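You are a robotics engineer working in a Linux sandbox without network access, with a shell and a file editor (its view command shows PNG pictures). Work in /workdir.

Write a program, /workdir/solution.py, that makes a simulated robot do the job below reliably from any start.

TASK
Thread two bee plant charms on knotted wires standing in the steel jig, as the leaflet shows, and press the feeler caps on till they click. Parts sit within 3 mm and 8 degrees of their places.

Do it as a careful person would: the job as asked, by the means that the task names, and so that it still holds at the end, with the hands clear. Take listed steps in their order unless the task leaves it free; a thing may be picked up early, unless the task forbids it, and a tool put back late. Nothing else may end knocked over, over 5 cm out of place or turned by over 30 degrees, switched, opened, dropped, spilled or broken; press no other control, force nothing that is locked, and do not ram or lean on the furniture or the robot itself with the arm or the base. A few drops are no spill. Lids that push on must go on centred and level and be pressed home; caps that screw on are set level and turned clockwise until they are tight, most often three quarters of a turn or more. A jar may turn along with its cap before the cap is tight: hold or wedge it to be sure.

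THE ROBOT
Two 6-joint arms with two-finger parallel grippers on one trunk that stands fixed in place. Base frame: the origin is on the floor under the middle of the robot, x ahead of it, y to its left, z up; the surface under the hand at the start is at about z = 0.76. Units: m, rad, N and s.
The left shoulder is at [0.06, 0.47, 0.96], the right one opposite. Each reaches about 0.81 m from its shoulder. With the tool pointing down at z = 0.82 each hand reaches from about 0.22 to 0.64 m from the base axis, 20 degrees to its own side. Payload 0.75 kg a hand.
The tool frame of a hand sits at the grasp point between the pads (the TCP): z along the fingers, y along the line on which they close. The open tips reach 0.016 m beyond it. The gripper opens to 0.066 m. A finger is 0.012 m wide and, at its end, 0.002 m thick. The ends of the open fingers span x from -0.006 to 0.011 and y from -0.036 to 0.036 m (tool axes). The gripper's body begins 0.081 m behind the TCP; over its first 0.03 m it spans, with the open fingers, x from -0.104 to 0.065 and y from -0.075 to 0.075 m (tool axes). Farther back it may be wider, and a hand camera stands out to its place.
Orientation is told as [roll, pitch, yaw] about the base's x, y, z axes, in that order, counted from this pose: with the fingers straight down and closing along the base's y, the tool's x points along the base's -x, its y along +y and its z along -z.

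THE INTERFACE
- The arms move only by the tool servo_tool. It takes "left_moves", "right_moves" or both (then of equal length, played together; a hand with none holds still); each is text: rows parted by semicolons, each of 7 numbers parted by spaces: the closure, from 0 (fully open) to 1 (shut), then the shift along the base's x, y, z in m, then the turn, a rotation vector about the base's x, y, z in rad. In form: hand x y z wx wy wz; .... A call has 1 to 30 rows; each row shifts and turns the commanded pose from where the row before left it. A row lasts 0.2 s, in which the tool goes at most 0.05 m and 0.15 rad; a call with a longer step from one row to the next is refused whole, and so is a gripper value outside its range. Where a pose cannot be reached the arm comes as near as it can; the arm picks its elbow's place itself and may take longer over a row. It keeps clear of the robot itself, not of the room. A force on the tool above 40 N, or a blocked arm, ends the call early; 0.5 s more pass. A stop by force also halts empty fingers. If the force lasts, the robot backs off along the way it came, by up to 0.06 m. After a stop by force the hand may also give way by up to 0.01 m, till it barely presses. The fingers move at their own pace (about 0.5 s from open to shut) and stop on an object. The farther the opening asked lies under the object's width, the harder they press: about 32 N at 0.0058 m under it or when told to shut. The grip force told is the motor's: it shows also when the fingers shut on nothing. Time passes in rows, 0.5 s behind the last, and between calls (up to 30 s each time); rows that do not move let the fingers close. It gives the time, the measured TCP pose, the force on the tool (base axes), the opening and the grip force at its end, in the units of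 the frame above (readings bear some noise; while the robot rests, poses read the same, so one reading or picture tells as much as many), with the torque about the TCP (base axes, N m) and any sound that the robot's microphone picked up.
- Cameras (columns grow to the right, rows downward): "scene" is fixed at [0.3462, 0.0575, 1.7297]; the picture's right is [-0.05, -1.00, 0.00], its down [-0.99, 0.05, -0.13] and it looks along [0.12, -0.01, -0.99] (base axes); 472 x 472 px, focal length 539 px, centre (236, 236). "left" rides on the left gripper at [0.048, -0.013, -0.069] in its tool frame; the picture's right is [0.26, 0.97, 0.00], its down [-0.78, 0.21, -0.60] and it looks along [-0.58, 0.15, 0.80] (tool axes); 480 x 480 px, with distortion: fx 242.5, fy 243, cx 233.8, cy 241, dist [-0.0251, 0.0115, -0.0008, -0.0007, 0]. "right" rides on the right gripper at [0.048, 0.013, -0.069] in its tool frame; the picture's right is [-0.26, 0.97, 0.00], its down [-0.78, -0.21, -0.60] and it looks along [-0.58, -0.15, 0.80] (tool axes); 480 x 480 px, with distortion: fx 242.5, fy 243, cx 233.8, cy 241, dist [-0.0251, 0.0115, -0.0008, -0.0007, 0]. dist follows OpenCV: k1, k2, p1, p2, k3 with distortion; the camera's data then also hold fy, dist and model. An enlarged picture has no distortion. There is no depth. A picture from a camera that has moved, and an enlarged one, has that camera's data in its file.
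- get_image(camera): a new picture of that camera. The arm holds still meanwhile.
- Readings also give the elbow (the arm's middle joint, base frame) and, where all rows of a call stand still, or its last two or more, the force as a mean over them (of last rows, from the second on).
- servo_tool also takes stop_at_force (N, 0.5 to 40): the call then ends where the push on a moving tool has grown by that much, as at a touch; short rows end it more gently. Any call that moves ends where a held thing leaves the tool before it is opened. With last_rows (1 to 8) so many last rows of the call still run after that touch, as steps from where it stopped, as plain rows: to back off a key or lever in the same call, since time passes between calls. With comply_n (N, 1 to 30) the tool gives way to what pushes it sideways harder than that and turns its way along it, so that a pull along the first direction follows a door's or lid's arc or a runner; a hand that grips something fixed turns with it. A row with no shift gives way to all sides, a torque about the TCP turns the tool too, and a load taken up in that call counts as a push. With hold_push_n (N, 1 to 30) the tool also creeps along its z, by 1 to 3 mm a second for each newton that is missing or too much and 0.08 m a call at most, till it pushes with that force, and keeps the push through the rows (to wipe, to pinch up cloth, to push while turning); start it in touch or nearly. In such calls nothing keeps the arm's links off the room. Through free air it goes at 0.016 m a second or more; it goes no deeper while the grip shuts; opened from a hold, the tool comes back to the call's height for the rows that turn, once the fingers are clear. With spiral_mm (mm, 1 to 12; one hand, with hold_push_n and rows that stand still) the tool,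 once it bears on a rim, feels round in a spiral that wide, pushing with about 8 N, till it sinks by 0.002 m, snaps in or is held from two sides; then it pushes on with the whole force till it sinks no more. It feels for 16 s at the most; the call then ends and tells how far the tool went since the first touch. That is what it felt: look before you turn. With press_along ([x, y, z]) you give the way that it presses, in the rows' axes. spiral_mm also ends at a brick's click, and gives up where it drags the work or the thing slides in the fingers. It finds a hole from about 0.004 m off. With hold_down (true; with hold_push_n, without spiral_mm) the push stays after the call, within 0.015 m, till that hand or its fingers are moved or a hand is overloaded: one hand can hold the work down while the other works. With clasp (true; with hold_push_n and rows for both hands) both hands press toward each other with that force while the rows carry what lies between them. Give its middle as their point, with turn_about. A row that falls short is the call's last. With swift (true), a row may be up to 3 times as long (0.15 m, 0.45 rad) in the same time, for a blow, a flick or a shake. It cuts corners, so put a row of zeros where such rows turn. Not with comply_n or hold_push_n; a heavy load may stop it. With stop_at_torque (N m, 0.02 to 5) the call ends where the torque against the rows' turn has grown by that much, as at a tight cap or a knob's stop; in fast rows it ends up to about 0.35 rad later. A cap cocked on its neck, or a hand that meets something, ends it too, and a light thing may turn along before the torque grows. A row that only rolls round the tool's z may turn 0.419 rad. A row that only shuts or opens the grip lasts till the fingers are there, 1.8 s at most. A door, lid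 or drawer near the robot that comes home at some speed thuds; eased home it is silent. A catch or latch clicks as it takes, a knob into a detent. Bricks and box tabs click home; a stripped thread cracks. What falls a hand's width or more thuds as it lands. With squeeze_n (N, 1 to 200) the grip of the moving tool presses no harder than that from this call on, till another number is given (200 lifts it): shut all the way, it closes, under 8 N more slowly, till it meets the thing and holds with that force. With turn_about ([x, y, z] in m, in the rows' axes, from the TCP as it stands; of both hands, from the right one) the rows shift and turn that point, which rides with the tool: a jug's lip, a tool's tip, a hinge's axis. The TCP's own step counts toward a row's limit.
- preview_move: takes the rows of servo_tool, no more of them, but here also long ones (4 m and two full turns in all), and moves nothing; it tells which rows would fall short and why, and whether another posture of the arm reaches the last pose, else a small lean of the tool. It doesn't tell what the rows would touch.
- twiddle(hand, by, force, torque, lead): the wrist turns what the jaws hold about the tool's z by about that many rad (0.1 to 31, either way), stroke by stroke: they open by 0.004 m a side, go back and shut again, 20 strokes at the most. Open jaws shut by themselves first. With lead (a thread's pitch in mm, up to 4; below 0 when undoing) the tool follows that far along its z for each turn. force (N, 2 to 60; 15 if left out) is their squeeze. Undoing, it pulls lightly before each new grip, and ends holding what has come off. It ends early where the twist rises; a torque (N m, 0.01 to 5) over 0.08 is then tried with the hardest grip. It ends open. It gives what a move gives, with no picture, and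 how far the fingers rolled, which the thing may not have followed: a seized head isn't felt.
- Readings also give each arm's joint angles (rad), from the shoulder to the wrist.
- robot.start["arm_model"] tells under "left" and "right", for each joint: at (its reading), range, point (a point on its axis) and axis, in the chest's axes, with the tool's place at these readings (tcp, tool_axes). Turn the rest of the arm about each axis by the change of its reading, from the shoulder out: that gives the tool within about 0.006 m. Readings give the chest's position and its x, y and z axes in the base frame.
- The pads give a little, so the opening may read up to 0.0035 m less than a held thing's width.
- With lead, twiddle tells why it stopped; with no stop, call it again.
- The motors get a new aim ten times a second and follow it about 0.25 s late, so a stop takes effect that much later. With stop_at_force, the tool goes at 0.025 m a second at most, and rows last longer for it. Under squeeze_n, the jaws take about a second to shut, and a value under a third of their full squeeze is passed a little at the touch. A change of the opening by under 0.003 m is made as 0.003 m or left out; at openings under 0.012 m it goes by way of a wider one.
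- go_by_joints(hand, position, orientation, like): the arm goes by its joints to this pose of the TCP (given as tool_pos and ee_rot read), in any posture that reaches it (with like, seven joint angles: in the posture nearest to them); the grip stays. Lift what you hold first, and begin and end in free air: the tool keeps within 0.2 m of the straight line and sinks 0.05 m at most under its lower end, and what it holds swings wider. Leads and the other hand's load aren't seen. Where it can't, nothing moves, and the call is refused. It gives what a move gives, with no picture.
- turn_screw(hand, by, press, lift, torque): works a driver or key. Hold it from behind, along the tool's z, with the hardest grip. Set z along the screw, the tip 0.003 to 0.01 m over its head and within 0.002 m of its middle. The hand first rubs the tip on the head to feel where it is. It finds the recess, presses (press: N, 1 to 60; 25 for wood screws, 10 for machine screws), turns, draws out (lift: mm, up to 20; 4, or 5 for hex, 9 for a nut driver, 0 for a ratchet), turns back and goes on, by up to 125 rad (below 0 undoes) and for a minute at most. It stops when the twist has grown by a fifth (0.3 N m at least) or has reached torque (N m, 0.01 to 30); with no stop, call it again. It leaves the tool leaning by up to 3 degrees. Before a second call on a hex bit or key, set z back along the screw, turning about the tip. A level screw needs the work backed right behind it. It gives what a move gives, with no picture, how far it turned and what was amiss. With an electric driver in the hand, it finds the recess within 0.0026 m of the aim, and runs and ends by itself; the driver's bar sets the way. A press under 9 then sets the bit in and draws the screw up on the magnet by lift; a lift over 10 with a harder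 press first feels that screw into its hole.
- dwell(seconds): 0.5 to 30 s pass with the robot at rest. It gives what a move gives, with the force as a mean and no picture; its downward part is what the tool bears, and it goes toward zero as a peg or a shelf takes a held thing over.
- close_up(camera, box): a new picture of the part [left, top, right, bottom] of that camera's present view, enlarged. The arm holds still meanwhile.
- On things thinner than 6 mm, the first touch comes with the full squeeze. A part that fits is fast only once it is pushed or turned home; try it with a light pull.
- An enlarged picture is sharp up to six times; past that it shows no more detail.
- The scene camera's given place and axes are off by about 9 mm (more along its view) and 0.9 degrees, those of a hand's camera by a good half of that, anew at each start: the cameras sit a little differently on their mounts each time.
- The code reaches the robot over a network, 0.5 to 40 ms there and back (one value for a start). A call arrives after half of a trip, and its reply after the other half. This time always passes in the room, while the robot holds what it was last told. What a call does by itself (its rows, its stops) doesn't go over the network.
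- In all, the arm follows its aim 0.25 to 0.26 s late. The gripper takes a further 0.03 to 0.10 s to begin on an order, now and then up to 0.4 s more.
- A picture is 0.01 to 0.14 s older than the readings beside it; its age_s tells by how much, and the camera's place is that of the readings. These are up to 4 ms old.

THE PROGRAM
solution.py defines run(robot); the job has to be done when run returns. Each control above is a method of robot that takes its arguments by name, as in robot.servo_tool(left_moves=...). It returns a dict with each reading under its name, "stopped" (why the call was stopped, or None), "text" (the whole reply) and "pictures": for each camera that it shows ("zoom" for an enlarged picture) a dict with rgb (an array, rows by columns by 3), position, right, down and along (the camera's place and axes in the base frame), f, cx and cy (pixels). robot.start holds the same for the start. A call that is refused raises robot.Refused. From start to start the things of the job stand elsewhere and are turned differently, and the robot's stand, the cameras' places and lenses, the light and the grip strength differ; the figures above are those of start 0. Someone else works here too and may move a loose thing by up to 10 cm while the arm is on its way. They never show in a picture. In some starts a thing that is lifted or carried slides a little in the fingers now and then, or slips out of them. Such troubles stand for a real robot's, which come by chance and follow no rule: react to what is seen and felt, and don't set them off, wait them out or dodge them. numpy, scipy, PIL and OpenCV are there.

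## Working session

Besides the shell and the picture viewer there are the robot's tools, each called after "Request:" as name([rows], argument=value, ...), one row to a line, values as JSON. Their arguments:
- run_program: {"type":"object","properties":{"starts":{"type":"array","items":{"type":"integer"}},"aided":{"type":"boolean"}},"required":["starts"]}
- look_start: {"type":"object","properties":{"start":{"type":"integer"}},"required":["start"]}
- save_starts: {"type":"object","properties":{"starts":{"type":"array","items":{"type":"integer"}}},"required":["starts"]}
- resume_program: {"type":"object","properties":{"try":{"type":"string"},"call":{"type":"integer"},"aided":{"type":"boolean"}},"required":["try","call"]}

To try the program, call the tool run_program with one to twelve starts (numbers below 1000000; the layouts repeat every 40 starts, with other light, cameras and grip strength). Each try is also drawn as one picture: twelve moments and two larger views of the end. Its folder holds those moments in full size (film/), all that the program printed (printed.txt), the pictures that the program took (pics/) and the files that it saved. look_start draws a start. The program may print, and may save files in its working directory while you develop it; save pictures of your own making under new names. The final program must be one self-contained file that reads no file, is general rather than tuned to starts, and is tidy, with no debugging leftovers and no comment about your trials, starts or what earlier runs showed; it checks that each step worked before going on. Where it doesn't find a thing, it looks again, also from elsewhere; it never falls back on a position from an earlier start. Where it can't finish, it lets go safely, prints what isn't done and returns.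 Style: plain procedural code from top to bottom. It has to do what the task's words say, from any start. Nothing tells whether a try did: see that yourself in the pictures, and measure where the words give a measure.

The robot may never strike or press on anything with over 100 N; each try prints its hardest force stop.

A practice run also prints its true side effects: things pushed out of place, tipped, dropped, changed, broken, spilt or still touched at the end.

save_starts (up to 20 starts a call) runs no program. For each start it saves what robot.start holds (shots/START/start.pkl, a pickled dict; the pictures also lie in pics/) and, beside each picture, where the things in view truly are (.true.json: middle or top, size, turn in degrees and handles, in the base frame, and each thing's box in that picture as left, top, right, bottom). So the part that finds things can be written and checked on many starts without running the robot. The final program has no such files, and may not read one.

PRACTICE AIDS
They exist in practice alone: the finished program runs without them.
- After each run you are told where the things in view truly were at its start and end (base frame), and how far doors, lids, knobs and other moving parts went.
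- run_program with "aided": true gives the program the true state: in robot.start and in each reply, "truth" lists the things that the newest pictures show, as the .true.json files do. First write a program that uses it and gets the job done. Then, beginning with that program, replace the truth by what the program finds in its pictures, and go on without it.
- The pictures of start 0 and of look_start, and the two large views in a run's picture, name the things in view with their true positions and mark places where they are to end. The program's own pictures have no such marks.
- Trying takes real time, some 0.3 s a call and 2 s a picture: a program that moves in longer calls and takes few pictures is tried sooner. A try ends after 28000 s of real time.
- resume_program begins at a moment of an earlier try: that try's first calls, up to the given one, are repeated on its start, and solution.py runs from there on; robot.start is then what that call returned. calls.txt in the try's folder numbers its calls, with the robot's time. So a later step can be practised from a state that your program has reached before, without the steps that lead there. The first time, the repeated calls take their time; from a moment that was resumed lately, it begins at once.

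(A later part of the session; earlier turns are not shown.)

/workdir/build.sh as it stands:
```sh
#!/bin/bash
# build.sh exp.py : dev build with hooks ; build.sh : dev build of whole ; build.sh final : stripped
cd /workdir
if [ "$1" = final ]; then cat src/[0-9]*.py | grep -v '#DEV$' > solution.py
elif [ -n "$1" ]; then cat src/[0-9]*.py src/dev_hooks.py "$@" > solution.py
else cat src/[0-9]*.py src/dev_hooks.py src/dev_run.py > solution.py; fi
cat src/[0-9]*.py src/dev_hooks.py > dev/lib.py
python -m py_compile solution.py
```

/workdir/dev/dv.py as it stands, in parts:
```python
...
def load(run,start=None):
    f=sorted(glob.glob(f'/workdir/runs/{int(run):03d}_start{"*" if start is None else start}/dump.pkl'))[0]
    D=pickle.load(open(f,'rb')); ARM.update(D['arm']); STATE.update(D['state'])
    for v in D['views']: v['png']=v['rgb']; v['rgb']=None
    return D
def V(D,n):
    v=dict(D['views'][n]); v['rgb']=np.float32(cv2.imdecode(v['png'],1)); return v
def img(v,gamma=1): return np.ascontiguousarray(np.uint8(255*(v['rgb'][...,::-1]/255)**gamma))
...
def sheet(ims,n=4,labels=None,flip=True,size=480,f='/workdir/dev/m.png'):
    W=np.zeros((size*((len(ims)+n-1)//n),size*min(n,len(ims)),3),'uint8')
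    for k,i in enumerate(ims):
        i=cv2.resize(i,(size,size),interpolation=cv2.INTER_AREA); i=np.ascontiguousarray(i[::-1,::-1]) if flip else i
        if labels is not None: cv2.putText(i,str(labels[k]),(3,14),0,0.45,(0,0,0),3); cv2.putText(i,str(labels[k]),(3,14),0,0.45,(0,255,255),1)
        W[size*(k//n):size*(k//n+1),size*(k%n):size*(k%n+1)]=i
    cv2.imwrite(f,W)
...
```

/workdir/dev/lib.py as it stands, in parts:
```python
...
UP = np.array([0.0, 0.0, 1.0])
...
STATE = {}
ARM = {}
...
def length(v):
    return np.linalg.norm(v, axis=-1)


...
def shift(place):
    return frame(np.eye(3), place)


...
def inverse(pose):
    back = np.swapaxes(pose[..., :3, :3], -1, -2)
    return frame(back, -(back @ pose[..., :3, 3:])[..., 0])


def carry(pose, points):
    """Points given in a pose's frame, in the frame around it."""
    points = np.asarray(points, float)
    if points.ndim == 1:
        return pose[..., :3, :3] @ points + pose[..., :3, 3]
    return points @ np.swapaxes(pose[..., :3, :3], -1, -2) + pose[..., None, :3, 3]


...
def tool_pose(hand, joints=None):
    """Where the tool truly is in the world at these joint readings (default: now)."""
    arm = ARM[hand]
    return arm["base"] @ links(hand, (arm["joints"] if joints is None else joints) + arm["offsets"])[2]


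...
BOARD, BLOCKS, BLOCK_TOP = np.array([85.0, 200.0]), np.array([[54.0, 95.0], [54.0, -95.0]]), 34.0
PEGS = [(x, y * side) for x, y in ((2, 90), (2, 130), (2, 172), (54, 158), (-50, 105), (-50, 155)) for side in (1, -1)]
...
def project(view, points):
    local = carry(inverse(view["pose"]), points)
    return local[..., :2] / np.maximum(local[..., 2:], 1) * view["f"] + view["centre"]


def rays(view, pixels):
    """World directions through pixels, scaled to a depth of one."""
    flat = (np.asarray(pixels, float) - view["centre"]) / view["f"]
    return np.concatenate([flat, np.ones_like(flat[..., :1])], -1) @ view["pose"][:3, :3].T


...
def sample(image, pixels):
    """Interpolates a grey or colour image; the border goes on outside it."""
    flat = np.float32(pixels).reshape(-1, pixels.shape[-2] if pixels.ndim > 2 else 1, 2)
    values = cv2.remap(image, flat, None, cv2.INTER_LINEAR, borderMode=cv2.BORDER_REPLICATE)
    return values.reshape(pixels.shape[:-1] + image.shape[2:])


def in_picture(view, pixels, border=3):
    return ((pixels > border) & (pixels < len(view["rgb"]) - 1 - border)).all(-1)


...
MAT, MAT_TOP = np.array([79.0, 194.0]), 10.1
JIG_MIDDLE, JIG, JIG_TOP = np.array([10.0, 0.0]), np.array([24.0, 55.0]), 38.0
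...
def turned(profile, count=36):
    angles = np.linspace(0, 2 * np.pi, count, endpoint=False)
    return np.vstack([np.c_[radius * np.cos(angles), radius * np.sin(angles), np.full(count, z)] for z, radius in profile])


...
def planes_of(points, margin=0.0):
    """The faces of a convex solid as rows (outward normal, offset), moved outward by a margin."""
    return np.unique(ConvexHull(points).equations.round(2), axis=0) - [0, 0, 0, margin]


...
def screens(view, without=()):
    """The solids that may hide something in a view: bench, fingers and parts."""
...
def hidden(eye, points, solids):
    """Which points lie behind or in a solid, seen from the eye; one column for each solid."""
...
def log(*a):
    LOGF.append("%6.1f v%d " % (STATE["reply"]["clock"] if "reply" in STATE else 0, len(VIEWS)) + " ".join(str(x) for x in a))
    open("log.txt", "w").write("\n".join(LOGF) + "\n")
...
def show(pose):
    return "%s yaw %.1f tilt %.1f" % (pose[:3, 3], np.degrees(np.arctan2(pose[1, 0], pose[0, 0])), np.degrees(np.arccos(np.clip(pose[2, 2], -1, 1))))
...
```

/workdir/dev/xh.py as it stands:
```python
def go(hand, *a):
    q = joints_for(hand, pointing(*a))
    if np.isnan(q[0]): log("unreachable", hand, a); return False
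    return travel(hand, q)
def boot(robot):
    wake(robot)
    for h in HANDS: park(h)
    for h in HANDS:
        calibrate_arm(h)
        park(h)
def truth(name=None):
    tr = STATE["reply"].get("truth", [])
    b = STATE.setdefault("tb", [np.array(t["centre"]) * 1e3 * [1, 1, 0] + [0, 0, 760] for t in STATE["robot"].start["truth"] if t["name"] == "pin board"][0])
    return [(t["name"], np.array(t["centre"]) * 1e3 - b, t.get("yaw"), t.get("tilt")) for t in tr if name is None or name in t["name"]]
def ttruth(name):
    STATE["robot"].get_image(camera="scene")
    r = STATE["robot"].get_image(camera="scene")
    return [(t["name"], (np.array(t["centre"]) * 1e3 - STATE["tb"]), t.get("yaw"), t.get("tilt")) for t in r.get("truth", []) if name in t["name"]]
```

```bash
cd /workdir; for s in 9 10 17; do echo "#### $s"; grep -E "=====|  in |watching F|entered F|lowered F|left \[|STOPPED|TEXT|took F|stands|no way|fell" runs/024_start$s/log.txt | cut -c1-130; done
```

```text
#### 9
  44.3 v8 pad left [ 0.04 -0.42  0.37] 0.62
  91.3 v16 ===== wire 0
 165.2 v28   stands [  7.77  36.17 135.45] yaw -0.0 tilt 1.1 0.7
 165.2 v28 ===== tail 0
 217.7 v33   watching False
 231.7 v39   in [-2.43  0.23 -2.95] [0.2, 0.6, 2.9]
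 252.6 v43   in [-2.6   0.11 -4.46] [-0.6, -0.8, 1.3]
 272.2 v47   in [-1.37 -0.05 -5.14] [-0.6, 0.8, 1.2]
 292.6 v50   left [ 9.98 32.37 73.36] yaw 0.1 tilt 0.3 0.24
 292.6 v50 ===== body 0
 367.8 v61   in [ 2.71  0.84 -6.69] [-1.1, 1.4, 0.3]
 391.2 v65   in [-0.62 -1.1  -3.67] [0.9, -0.6, 0.5]
 409.5 v68   left [ 7.15 37.82 86.48] yaw 133.5 tilt 20.6 0.16
 409.5 v68 ===== collar 0
 493.8 v79   in [ 3.03  1.15 -4.6 ] [-3.5, 1.2, 0.4]
 522.9 v83   in [ 3.03  0.05 -6.45] [-2.3, 0.6, 0.2]
 541.4 v87   in [ 1.89  0.56 -4.69] [-3.6, 0.5, 2.6]
 552.9 v90   left [ 13.04  34.07 106.02] yaw -97.0 tilt 1.8 0.33
 552.9 v90 ===== wings 0
 626.7 v101   in [ 0.66  3.12 -3.35] [-0.9, 1.4, 1.2]
 642.7 v101 STOPPED left stopped in row 2 (left hand): the held thing left the tool; the commanded pose is now the measured one
 642.7 v101 TEXT ['heard: thud']
 652.5 v105   in [-1.36 -1.09  2.97] [-0.5, 2.6, 7.2]
 671.3 v109   in [ 0.64 -3.26 -2.1 ] [-1.0, 1.1, 5.3]
 684.2 v109 fell short left [ 0.73  0.47  1.9  -1.69  0.47 -0.13] [ 0.73  0.47  1.92 -1.82  0.47 -0.02] clock: 684.2
 684.2 v113   in [ 15.3  111.7  -40.27] [-0.4, 0.8, -0.3]
 700.6 v113 TEXT ['left hand out of reach, approached as far as the arm can: row 19 (row 19: joint 4 at its end (1 is at the shoul
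 700.6 v113 fell short left [ 0.76  0.58  1.91 -3.05  0.69  0.57] [ 0.74  0.58  1.93 -2.8   0.74  0.62] clock: 700.6
 703.0 v117   in [ 0.92  1.74 -6.76] [0.6, 0.2, 1.1]
 717.9 v120   left [  8.66  34.99 115.24] yaw 5.4 tilt 10.5 0.29
 717.9 v120 ===== head 0
 739.9 v121 no way for left [12.24 16.74]
 739.9 v121 no way for left [12.24 28.02]
 767.3 v123 ===== head 0
 873.5 v135   in [-2.41  2.3  -2.59] [1.3, 0.1, 5.3]
 885.8 v139   in [ 0.15  1.72 -4.25] [-4.7, -4.1, 0.2]
 897.5 v142   left [ 11.7   33.08 120.63] yaw 6.5 tilt 4.5 0.37
 897.5 v142 ===== cap 0
 980.3 v153   in [-0.55 -2.52 -1.79] [-2.0, -3.7, 5.5]
1003.3 v157   in [-0.86 -0.43 -5.05] [-2.4, -5.8, 1.4]
1008.5 v159 TEXT ['heard: snap']
1016.5 v166 TEXT ['right hand out of reach, approached as far as the arm can: row 2 (row 2: joint 2 at its end (1 is at the should
1018.4 v168 TEXT ['right hand out of reach, approached as far as the arm can: row 1 (row 1: joint 2 at its end (1 is at the should
1019.4 v169 TEXT ['right hand out of reach, approached as far as the arm can: row 2 (row 2: joint 2 at its end (1 is at the should
1020.3 v170 TEXT ['right hand out of reach, approached as far as the arm can: row 2 (row 2: joint 2 at its end (1 is at the should
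1029.6 v176   left [ 12.14  37.78 130.84] yaw -14.7 tilt 19.1 0.36
#### 10
  41.4 v7 pad left [ 0.44 -0.58 -1.15] 0.64
  88.6 v15 ===== wire 0
 167.5 v27   stands [  9.72  37.99 135.39] yaw -84.0 tilt 1.5 0.72
 167.5 v27 ===== tail 0
 241.4 v38   in [ 1.23  0.56 -4.93] [-5.3, 2.6, 0.3]
 261.6 v41   left [10.82 32.07 72.92] yaw 167.7 tilt 2.8 0.79
 261.6 v41 ===== body 0
 335.0 v52   in [-1.17  2.4  -0.94] [3.8, -3.0, 6.1]
 354.5 v56   in [ 0.85  0.24 -4.18] [3.4, -1.7, 0.7]
 374.1 v59   left [ 9.96 33.02 89.83] yaw -2.9 tilt 2.1 0.67
 374.1 v59 ===== collar 0
 393.8 v61 ===== collar 0
 478.1 v72   in [-0.56 -0.15  0.15] [1.6, 1.7, 5.0]
 506.6 v76   in [ 0.07  0.76 -0.13] [2.4, 1.4, 5.6]
 523.7 v80   in [-1.35  0.59  0.11] [-1.4, -1.0, 5.3]
 546.7 v84   in [ 0.32  0.24 -0.17] [2.2, 1.0, 5.9]
 563.5 v88   in [ 2.07  0.94 -0.13] [2.4, 0.9, 5.3]
 580.2 v92   in [-1.38 -0.06 -4.74] [2.0, 0.3, 0.4]
 594.3 v95   left [  9.96  33.63 104.05] yaw 24.0 tilt 6.1 0.66
 594.3 v95 ===== wings 0
 609.1 v97 ===== wings 0
 631.7 v99 ===== head 0
 722.3 v111   in [-0.08  0.15 -3.51] [1.2, -0.6, 0.4]
 736.3 v114   left [  9.37  37.65 119.88] yaw 27.6 tilt 0.8 0.41
 736.3 v114 ===== cap 0
 805.5 v119   watching False
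 822.8 v125   in [-0.19  0.43  0.78] [-2.7, -3.2, 6.5]
 852.1 v129   in [0.26 1.62 0.57] [-0.6, -0.8, 5.7]
 879.0 v133   in [0.23 0.3  0.72] [-0.3, -1.8, 5.0]
 904.8 v137   in [0.57 2.82 0.8 ] [-1.9, -2.6, 5.0]
 931.3 v141   in [ 0.42  1.13 -6.1 ] [-1.6, -1.7, 2.6]
 946.8 v152 STOPPED right stopped in row 3 (right hand): the force on the tool passed its limit at 40 N (the readings are from aft
 955.4 v158   left [ 12.7   33.48 130.86] yaw 163.8 tilt 43.9 0.17
#### 17
  44.4 v8 pad left [ 0.15 -0.45 -0.15] 0.62
  91.3 v16 ===== wire 0
 173.9 v28   stands [ 11.74  34.77 135.44] yaw 0.0 tilt 0.7 0.74
 173.9 v28 ===== tail 0
 265.7 v39   in [-1.21  0.85 -1.56] [-1.3, 1.2, 6.5]
 267.2 v39   lowered False
 269.4 v40 TEXT ['heard: thud']
 278.0 v42   left [11.42 37.67 74.46] yaw -20.2 tilt 24.5 0.25
 278.0 v42 ===== body 0
 314.1 v47 took False
 352.9 v53   in [ 3.18 -0.13 -1.68] [2.3, -0.8, -0.1]
 366.5 v57   in [ 2.48  3.07 -5.87] [5.0, -2.0, 0.3]
 395.5 v61   in [ 1.41  1.43 -3.8 ] [-0.9, 0.7, 1.1]
 400.1 v61   lowered False
 407.1 v64   left [11.   34.54 87.  ] yaw -25.3 tilt 22.2 0.17
 407.1 v64 ===== collar 0
 428.8 v66 ===== collar 0
 480.2 v71 ===== wings 0
 498.6 v73 ===== wings 0
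 520.2 v75 ===== head 0
 611.6 v87   in [-4.1   0.96 -4.18] [-0.2, 1.0, 0.6]
 638.1 v87 TEXT ['left hand out of reach, approached as far as the arm can: row 18 (row 18: joint 4, 6 at its end (1 is at the sho
 638.1 v87 fell short left [ 0.78  0.59  1.84 -3.03  0.74 -3.06] [ 0.78  0.62  1.86 -2.73  0.82 -3.2 ] clock: 638.1
 655.2 v91   in [-1.96  3.33 -6.7 ] [-0.6, 2.2, 1.5]
 665.9 v91 TEXT ['left hand out of reach, approached as far as the arm can: row 1 (row 1: joint 4, 6 at its end (1 is at the shoul
 665.9 v91 fell short left [ 0.78  0.61  1.82 -3.05  0.76 -3.06] [ 0.78  0.67  1.83 -3.05  0.92 -1.  ] clock: 665.9
 678.2 v95   in [-3.24 -0.72 -6.43] [-2.2, 3.0, 0.9]
 689.0 v95 TEXT ['left hand out of reach, approached as far as the arm can: row 1 (row 1: joint 4, 6 at its end (1 is at the shoul
 689.0 v95 fell short left [ 0.77  0.62  1.83 -3.06  0.77 -3.06] [ 0.77  0.65  1.83 -3.06  0.85 -1.01] clock: 689.0
 699.9 v99   in [ 1.82  3.93 -4.01] [-1.6, 1.6, 2.0]
 711.1 v99 TEXT ['left hand out of reach, approached as far as the arm can: row 1 (row 1: joint 4, 6 at its end (1 is at the shoul
 711.1 v99 fell short left [ 0.78  0.63  1.81 -3.06  0.75 -3.06] [ 0.76  0.67  1.81 -1.71  0.89 -3.15] clock: 711.1
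 730.1 v103   in [ 0.21  1.2  -0.35] [-0.8, 0.2, 6.1]
 736.4 v103 TEXT ['left hand out of reach, approached as far as the arm can: row 1 (row 1: joint 4, 6 at its end (1 is at the shou
 736.4 v103 fell short left [ 0.77  0.62  1.83 -3.06  0.78 -3.05] [ 0.78  0.67  1.82 -3.06  0.91 -1.02] clock: 736.4
 747.5 v107   in [-2.34  0.72 -0.73] [-0.5, 0.2, 6.4]
 757.9 v107 TEXT ['left hand out of reach, approached as far as the arm can: row 1 (row 1: joint 4, 6 at its end (1 is at the shou
 757.9 v107 fell short left [ 0.77  0.65  1.8  -3.06  0.79 -3.06] [ 0.77  0.65  1.81 -3.08  0.83 -1.02] clock: 757.9
 771.0 v111   in [-0.15  0.16 -3.98] [-0.5, 0.9, 1.5]
 777.0 v111   lowered False
 779.1 v112 TEXT ['heard: thud']
 786.2 v114   left [  9.82  31.12 119.83] yaw -57.4 tilt 14.7 0.29
 786.2 v114 ===== cap 0
 813.6 v116 ===== cap 0
 898.2 v127   in [-0.61  0.31 -4.66] [-0.1, -0.7, 1.0]
 901.7 v128 TEXT ['heard: snap']
 927.2 v144 TEXT ['heard: thud']
 927.2 v146   left [  9.02  35.03 130.55] yaw -6.3 tilt 6.2 0.28
```

```bash
cd /workdir/dev; export OMP_NUM_THREADS=1; python dv.py 24 4 "range(33,41)" 0.85 480; awk '$1>245 && $1<261' ../runs/024_start4/log.txt | cut -c1-150
```

```text
 245.7 v33   watching True
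 245.7 v35   refit tail [ 10.54  40.31 158.59] yaw -12.0 tilt 5.5 [-2.02  5.    0.    0.8  -0.17 -0.57] 0.69 34
 245.7 v35   wire [ 11.55  37.87 135.52] yaw -0.0 tilt 1.4 0.79 46 offset [-0.38  0.29]
 247.3 v35     glide [-0.78 -0.85  0.  ] 9.3 [0.0, -0.2, 1.6]
 248.3 v35     glide [-0.82 -0.66  0.  ] 5.6 [-0.6, 1.8, 1.2]
 249.2 v35     glide [-1.05 -0.28  0.  ] 0.4 [-0.8, 3.1, 0.7]
 249.2 v37   refit tail [  9.6   37.25 146.94] yaw -3.7 tilt 0.4 [-0.91 -0.05  8.3  -0.93 -0.26  0.01] 0.71 34
 249.2 v37   wire [ 11.52  37.84 135.44] yaw -0.0 tilt 1.7 0.8 62 offset [-0.68  0.43]
 249.2 v37     glide [-1.94 -0.6   0.  ] 11.5 [-0.8, 3.1, 0.7]
 250.8 v37     glide [-1.26 -0.25  0.  ] 8.9 [-1.8, 3.1, 0.6]
 251.7 v37     glide [0.55 0.29 0.  ] 6.9 [-2.2, 2.4, 1.7]
 252.7 v37     glide [0.59 0.43 0.  ] 5.4 [-2.4, 2.5, 0.8]
 253.6 v37     glide [0.74 0.27 0.  ] 4.3 [-0.8, 2.4, 0.3]
 254.5 v37     glide [1.19 0.06 0.  ] 3.8 [-1.8, 2.1, 1.6]
 255.5 v37     glide [ 1.6  -0.27  0.  ] 3.6 [-1.8, 2.5, 2.6]
 256.4 v37     glide [ 0.85 -1.13  0.  ] 3.6 [0.9, -2.6, 3.4]
 257.4 v37     glide [ 0.9 -1.2  0. ] 3.6 [1.4, -1.4, 3.1]
 258.3 v39   refit tail [ 12.51  36.89 138.9 ] yaw -3.7 tilt 0.5 [ 0.33  0.33  0.07 -0.08  0.    0.01] 0.68 33
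 258.3 v39   wire [ 12.15  36.88 135.44] yaw -0.0 tilt 1.6 0.79 63 offset [-0.92  0.87]
 258.3 v39   in [ 0.43  0.01 -1.53] [1.5, -3.3, 7.2]
 258.3 v39   entered True
 258.3 v39     glide [1.99 1.26 0.  ] 53.3 [1.5, -3.3, 7.2]
 260.1 v39   lowered False
 260.1 v39   seated [ 11.44  35.17 138.82] yaw -3.7 tilt 0.9 [-0.3, -0.2, 7.3]
```

View /workdir/dev/m.png

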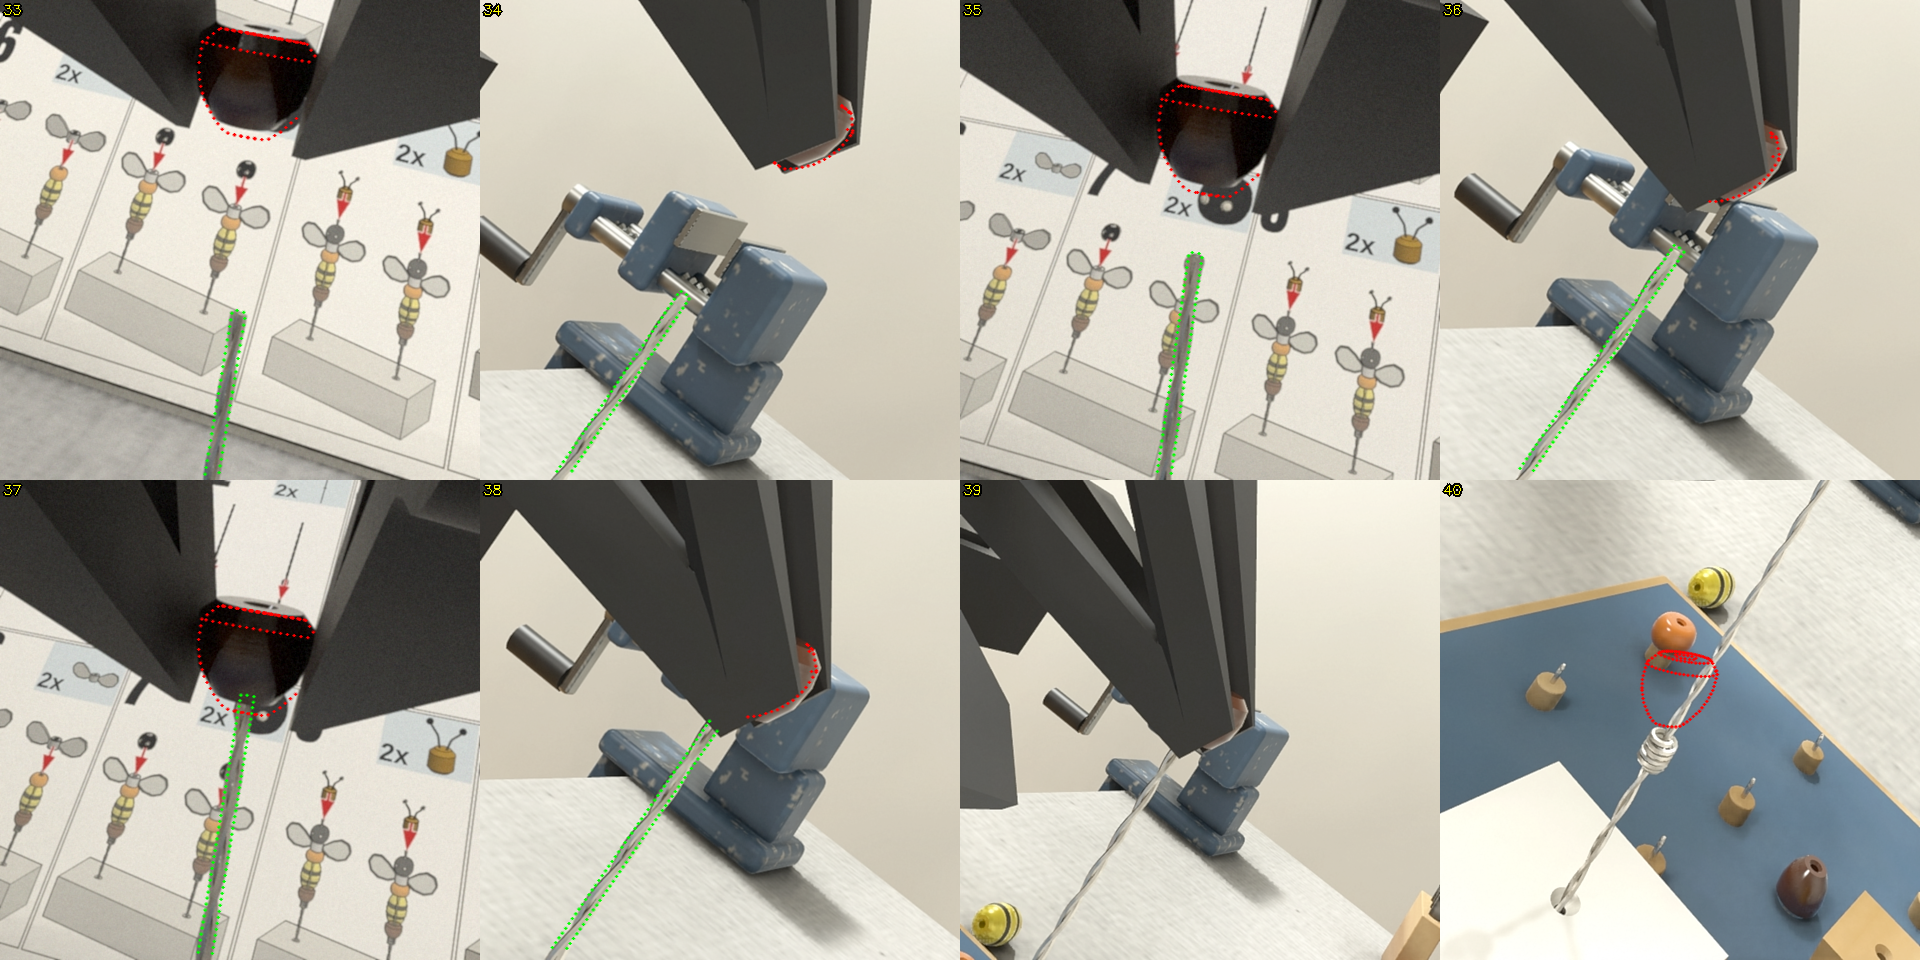

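```bash
cd /workdir/dev; export OMP_NUM_THREADS=1; python dv.py 24 9 "[33,34,37,38,55,56,59,60,73,74,77,78]" 0.85 320; cp m.png m1.png; python dv.py 24 10 "[66,67,70,71,74,75,119,120,123,124,139,140]" 0.85 320; python -c "
import cv2,numpy as np; cv2.imwrite('m.png',np.vstack([cv2.imread('m1.png'),cv2.imread('m.png')]))"; ls -la --time-style=full-iso ../runs | tail -6
```

```text
drwxr-xr-x  4 agent agent 4096 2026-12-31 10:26:08.551202003 +0000 024_start1
drwxr-xr-x  4 agent agent 4096 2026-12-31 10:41:40.255241301 +0000 024_start10
drwxr-xr-x  4 agent agent 4096 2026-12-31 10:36:30.771228247 +0000 024_start17
drwxr-xr-x  4 agent agent 4096 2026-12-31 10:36:17.163227673 +0000 024_start3
drwxr-xr-x  4 agent agent 4096 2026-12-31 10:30:51.063213919 +0000 024_start4
drwxr-xr-x  4 agent agent 4096 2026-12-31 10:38:42.719233813 +0000 024_start9
```

View /workdir/dev/m.png

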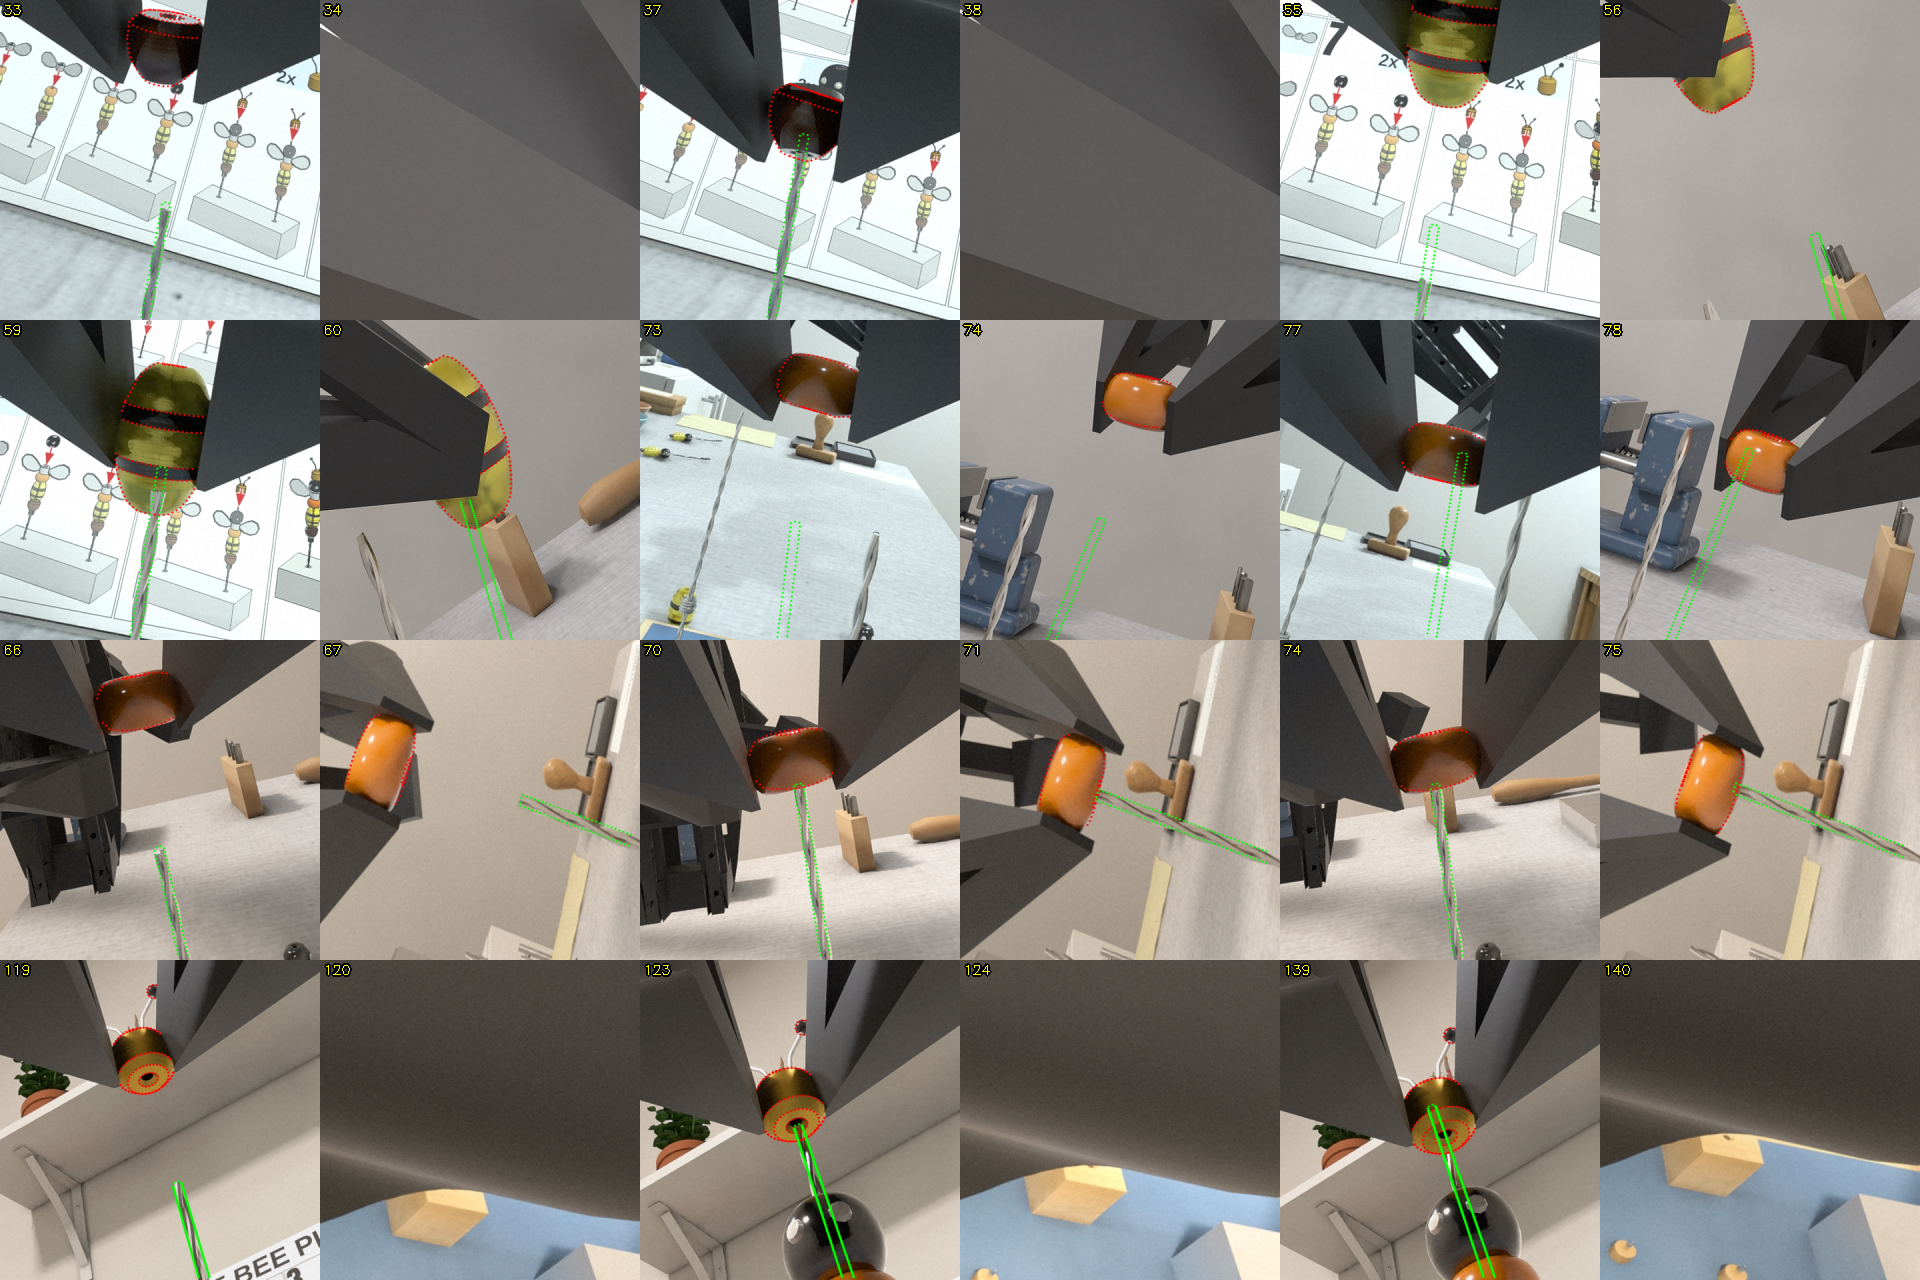

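```bash
cd /workdir/dev; export OMP_NUM_THREADS=1; grep -n "scene" ../runs/017_start0/solution.py | tail -8; python - <<'E'
from dv import *
ims=[];lab=[]
for s in (0,3,4,7,13):
    D=load(17,s)
    ns=[i for i,v in enumerate(D['views']) if v['camera']=='scene']; print(s,ns,[round(D['views'][i]['f']) for i in ns], list(D.keys()))
    if s in (4,13):
        for n in ns[:8]: ims.append(img(V(D,n))); lab.append((s,n))
sheet(ims,4,lab,flip=False,size=472)
E
```

```text
383:    return STATE["scene"] if camera == "scene" else tool_pose(camera) @ ARM[camera]["mount"]
463:        votes += np.where(blue, 1, -0.5 * bright) * in_picture(view, pixels) * (1 if camera == "scene" else 0.3)
594:    STATE["scene"] = base @ camera_frame(pictures["scene"])
656:    STATE["robot"].get_image(camera="scene")
657:    r = STATE["robot"].get_image(camera="scene")
665:    r = robot.get_image(camera="scene")
668:    look("scene")
0 [16] [539] ['views', 'trace', 'arm', 'state', 'index', 'tr']
3 [16] [540] ['views', 'trace', 'arm', 'state', 'index', 'tr']
4 [16] [610] ['views', 'trace', 'arm', 'state', 'index', 'tr']
7 [16] [644] ['views', 'trace', 'arm', 'state', 'index', 'tr']
13 [16] [456] ['views', 'trace', 'arm', 'state', 'index', 'tr']
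```

View /workdir/dev/m.png

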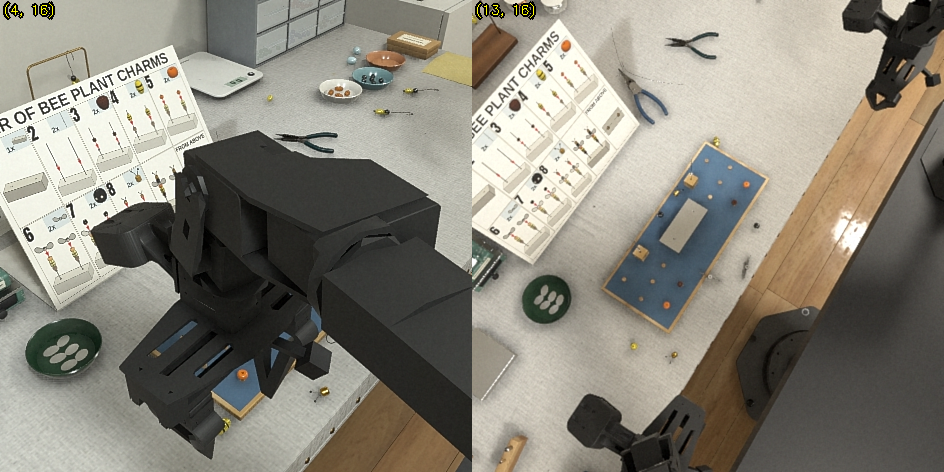

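```bash
cd /workdir/dev; export OMP_NUM_THREADS=1; python - <<'E'
from dv import *
ims=[];lab=[]
for s in (13,):
    D=load(17,s)
    for n in range(8): ims.append(img(V(D,n))); lab.append((s,n))
sheet(ims,4,lab,size=480)
print(D['tr'][:3] if isinstance(D['tr'],list) else type(D['tr']))
E
```

```text
[('knotted twin wire', array([53., 96., 72.]), -90.0, 1), ('tail bead', array([-50., 105.,  20.]), -90.0, 0), ('striped body bead', array([-40., 257.,  11.]), 88.0, 0)]
```

View /workdir/dev/m.png

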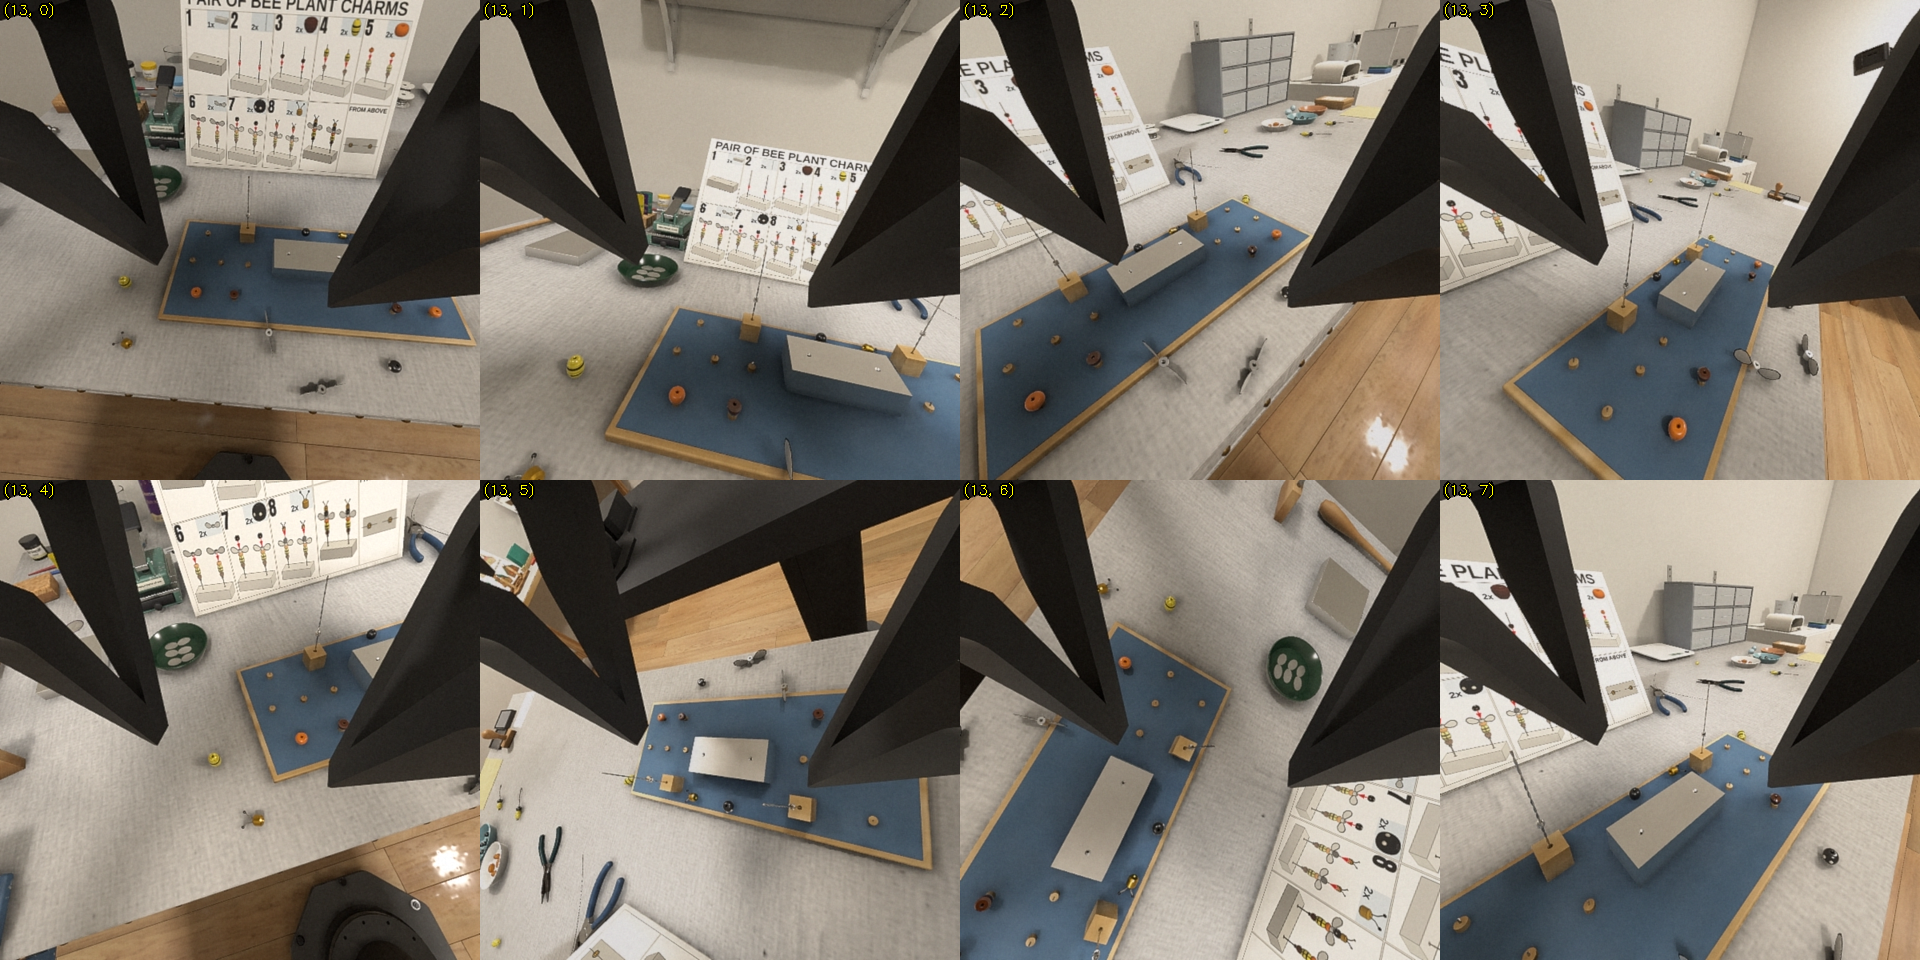

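```bash
cd /workdir; cat > src/35_survey.py <<'E'
# ---------------------------------------------------------------- finding loose parts

TABLE = np.array([[-158.0, -380.0], [195.0, 380.0]])  # the part of the table that is searched


def surface_under(places):
    """Height of the table, the board or the jig at (x, y) places."""
    on_board, on_jig = (np.abs(places) < BOARD).all(-1), (np.abs(carry(inverse(STATE["jig"]), on_ground(places))[..., :2]) < JIG).all(-1)
    return np.where(on_jig, JIG_TOP, on_board * MAT_TOP)


def on_ground(places):
    return np.concatenate([places, np.zeros_like(places[..., :1])], -1)


def odd_pixels(view):
    """How far each pixel differs from the bare table or mat around it (brightness, warmth), and where those show."""
    eye, size = view["pose"][:3, 3], len(view["rgb"])
    ways = rays(view, np.stack(np.meshgrid(*[np.arange(0.5, size, 2)] * 2), -1))
    table, mat = (eye + ways * (height - eye[2]) / np.minimum(ways[..., 2:], -0.05) for height in (0, MAT_TOP))
    grounds = [(table, (table[..., :2] > TABLE[0]).all(-1) & (table[..., :2] < TABLE[1]).all(-1)),
               (mat, (np.abs(mat[..., :2]) < MAT).all(-1))]
    pegs = [planes_of([*peg, 0] + turned([(0, 5.5), (17, 5.5), (22, 1.5)], 6)) for peg in PEGS]
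    tones = np.log(cv2.GaussianBlur(view["rgb"], (0, 0), 0.5) + 10) @ np.float32([[0.33, 0.5], [0.33, 0.5], [0.33, -1]])
    odd, shown = np.zeros_like(tones), np.zeros((size, size), np.float32)
    for points, bare in grounds:
        if bare.any():
            bare[bare] = ~hidden(eye, points[bare] + 0.2 * UP, screens(view) + pegs).any(1)
        bare = cv2.erode(cv2.resize(np.float32(bare), (size, size), interpolation=cv2.INTER_NEAREST), np.ones((5, 5)))
        weight = bare[..., None]
        for blur, slack in ((30, 0.3), (16, 0.15), (9, 0.1)):
            usual = cv2.GaussianBlur(tones * weight, (0, 0), blur) / (cv2.GaussianBlur(weight, (0, 0), blur)[..., None] + 1e-9)
            weight = (bare / (1 + (length(tones - usual) / slack) ** 2) ** 2)[..., None]
        odd, shown = odd + (tones - usual) * bare[..., None], shown + bare
    return odd, shown


def survey_map(views):
    """A grid of places just over the bench, and at each how much the views show there: anything, warm colour, black."""
    grid = np.stack(np.meshgrid(*[np.arange(low, high, 2.0) for low, high in TABLE.T], indexing="ij"), -1)
    grid = on_ground(grid) + (surface_under(grid) + 6)[..., None] * UP
    votes, total = np.zeros(grid.shape), np.full(grid.shape[:2], 0.3)
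    for view in views:
        odd, shown = odd_pixels(view)
        signs = np.dstack([np.clip(length(odd) / 0.15 - 1, 0, 1), odd[..., 1] > 0.6, (odd[..., 0] < -0.7) & (odd[..., 1] < 0.6), shown])
        pixels, depth = project(view, grid), carry(inverse(view["pose"]), grid)[..., 2]
        weight = in_picture(view, pixels) * (depth > 50) * np.minimum(250 / length(grid - view["pose"][:3, 3]), 1) ** 2
        seen = sample(cv2.GaussianBlur(np.float32(signs), (0, 0), 1.2), pixels) * weight[..., None]
        votes, total = votes + seen[..., :3], total + seen[..., 3]
    return grid, cv2.GaussianBlur(votes, (0, 0), 1.5) / cv2.GaussianBlur(total, (0, 0), 1.5)[..., None]


E
./build.sh dev/xh.py dev/x5.py; cd dev; cat > s1.py <<'E'
from dv import *
import sys,time
rows=[]
for s in (0,3,4,7,13):
    D=load(17,s); STATE['jig']=shift([10,0,0])
    STATE['things']=[dict(kind='wire',pose=shift([54,y,133.3])) for y in (95,-95)]+[dict(kind=k,pose=shift([-50,y*sg,z])) for k,y,z in (('tail',105,20),('collar',155,19)) for sg in (1,-1)]
    views=[V(D,n) for n in range(16)]
    for v in views: v['pose']=tool_pose(v['camera'],v['arms'][v['camera']][0])@ARM[v['camera']]['mount']
    t=time.time(); grid,m=survey_map(views); print(time.time()-t)
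    im=np.uint8(np.clip(m[...,[2,0,1]]*300,0,255)); im=cv2.resize(im,None,fx=2,fy=2)
    for name,c,_,_ in D['tr']:
        if any(k in name for k in ('body','eye','cap')):
            p=(c[:2]-TABLE[0]); cv2.circle(im,(int(p[1]),int(p[0])),20,(255,255,255),1); i,j=np.int32(p/2); print(name[:8],m[i-3:i+4,j-3:j+4].max((0,1)),end=' ')
    rows.append(im)
rows.append(rows[0]*0)
cv2.imwrite('m.png',np.vstack([np.hstack(rows[k:k+2]) for k in (0,2,4)]))
E
OMP_NUM_THREADS=1 python s1.py
```

```text
6.604762315750122
striped  [0.9  0.64 0.01] eyelet w [0.82 0.   0.07] eyed hea [0.93 0.   0.81] striped  [0.93 0.7  0.02] eyelet w [0.53 0.   0.23] eyed hea [0.93 0.   0.78] feeler c [0.88 0.6  0.12] feeler c [0.85 0.53 0.05] 6.447988033294678
striped  [0.94 0.81 0.15] eyelet w [0.72 0.   0.35] eyed hea [0.9  0.   0.41] striped  [0.91 0.82 0.  ] eyelet w [0.57 0.   0.04] eyed hea [0.89 0.   0.71] feeler c [0.92 0.79 0.03] feeler c [0.86 0.65 0.02] 5.897945880889893
striped  [0.9  0.62 0.01] eyelet w [0.6 0.  0.2] eyed hea [0.9  0.   0.68] striped  [0.86 0.58 0.  ] eyelet w [0.64 0.   0.01] eyed hea [0.92 0.   0.66] feeler c [0.92 0.75 0.01] feeler c [0.88 0.53 0.14] 6.139709711074829
striped  [0.92 0.66 0.13] eyelet w [0.76 0.   0.04] eyed hea [0.87 0.   0.65] striped  [0.92 0.8  0.  ] eyelet w [0.66 0.   0.14] eyed hea [0.9  0.   0.72] feeler c [0.91 0.66 0.17] feeler c [0.9  0.62 0.07] 6.04853630065918
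striped  [0.88 0.7  0.  ] eyelet w [0.52 0.   0.01] eyed hea [0.88 0.   0.67] striped  [0.91 0.45 0.05] eyelet w [0.74 0.   0.38] eyed hea [0.82 0.   0.26] feeler c [0.83 0.54 0.02] feeler c [0.89 0.71 0.  ] 
```

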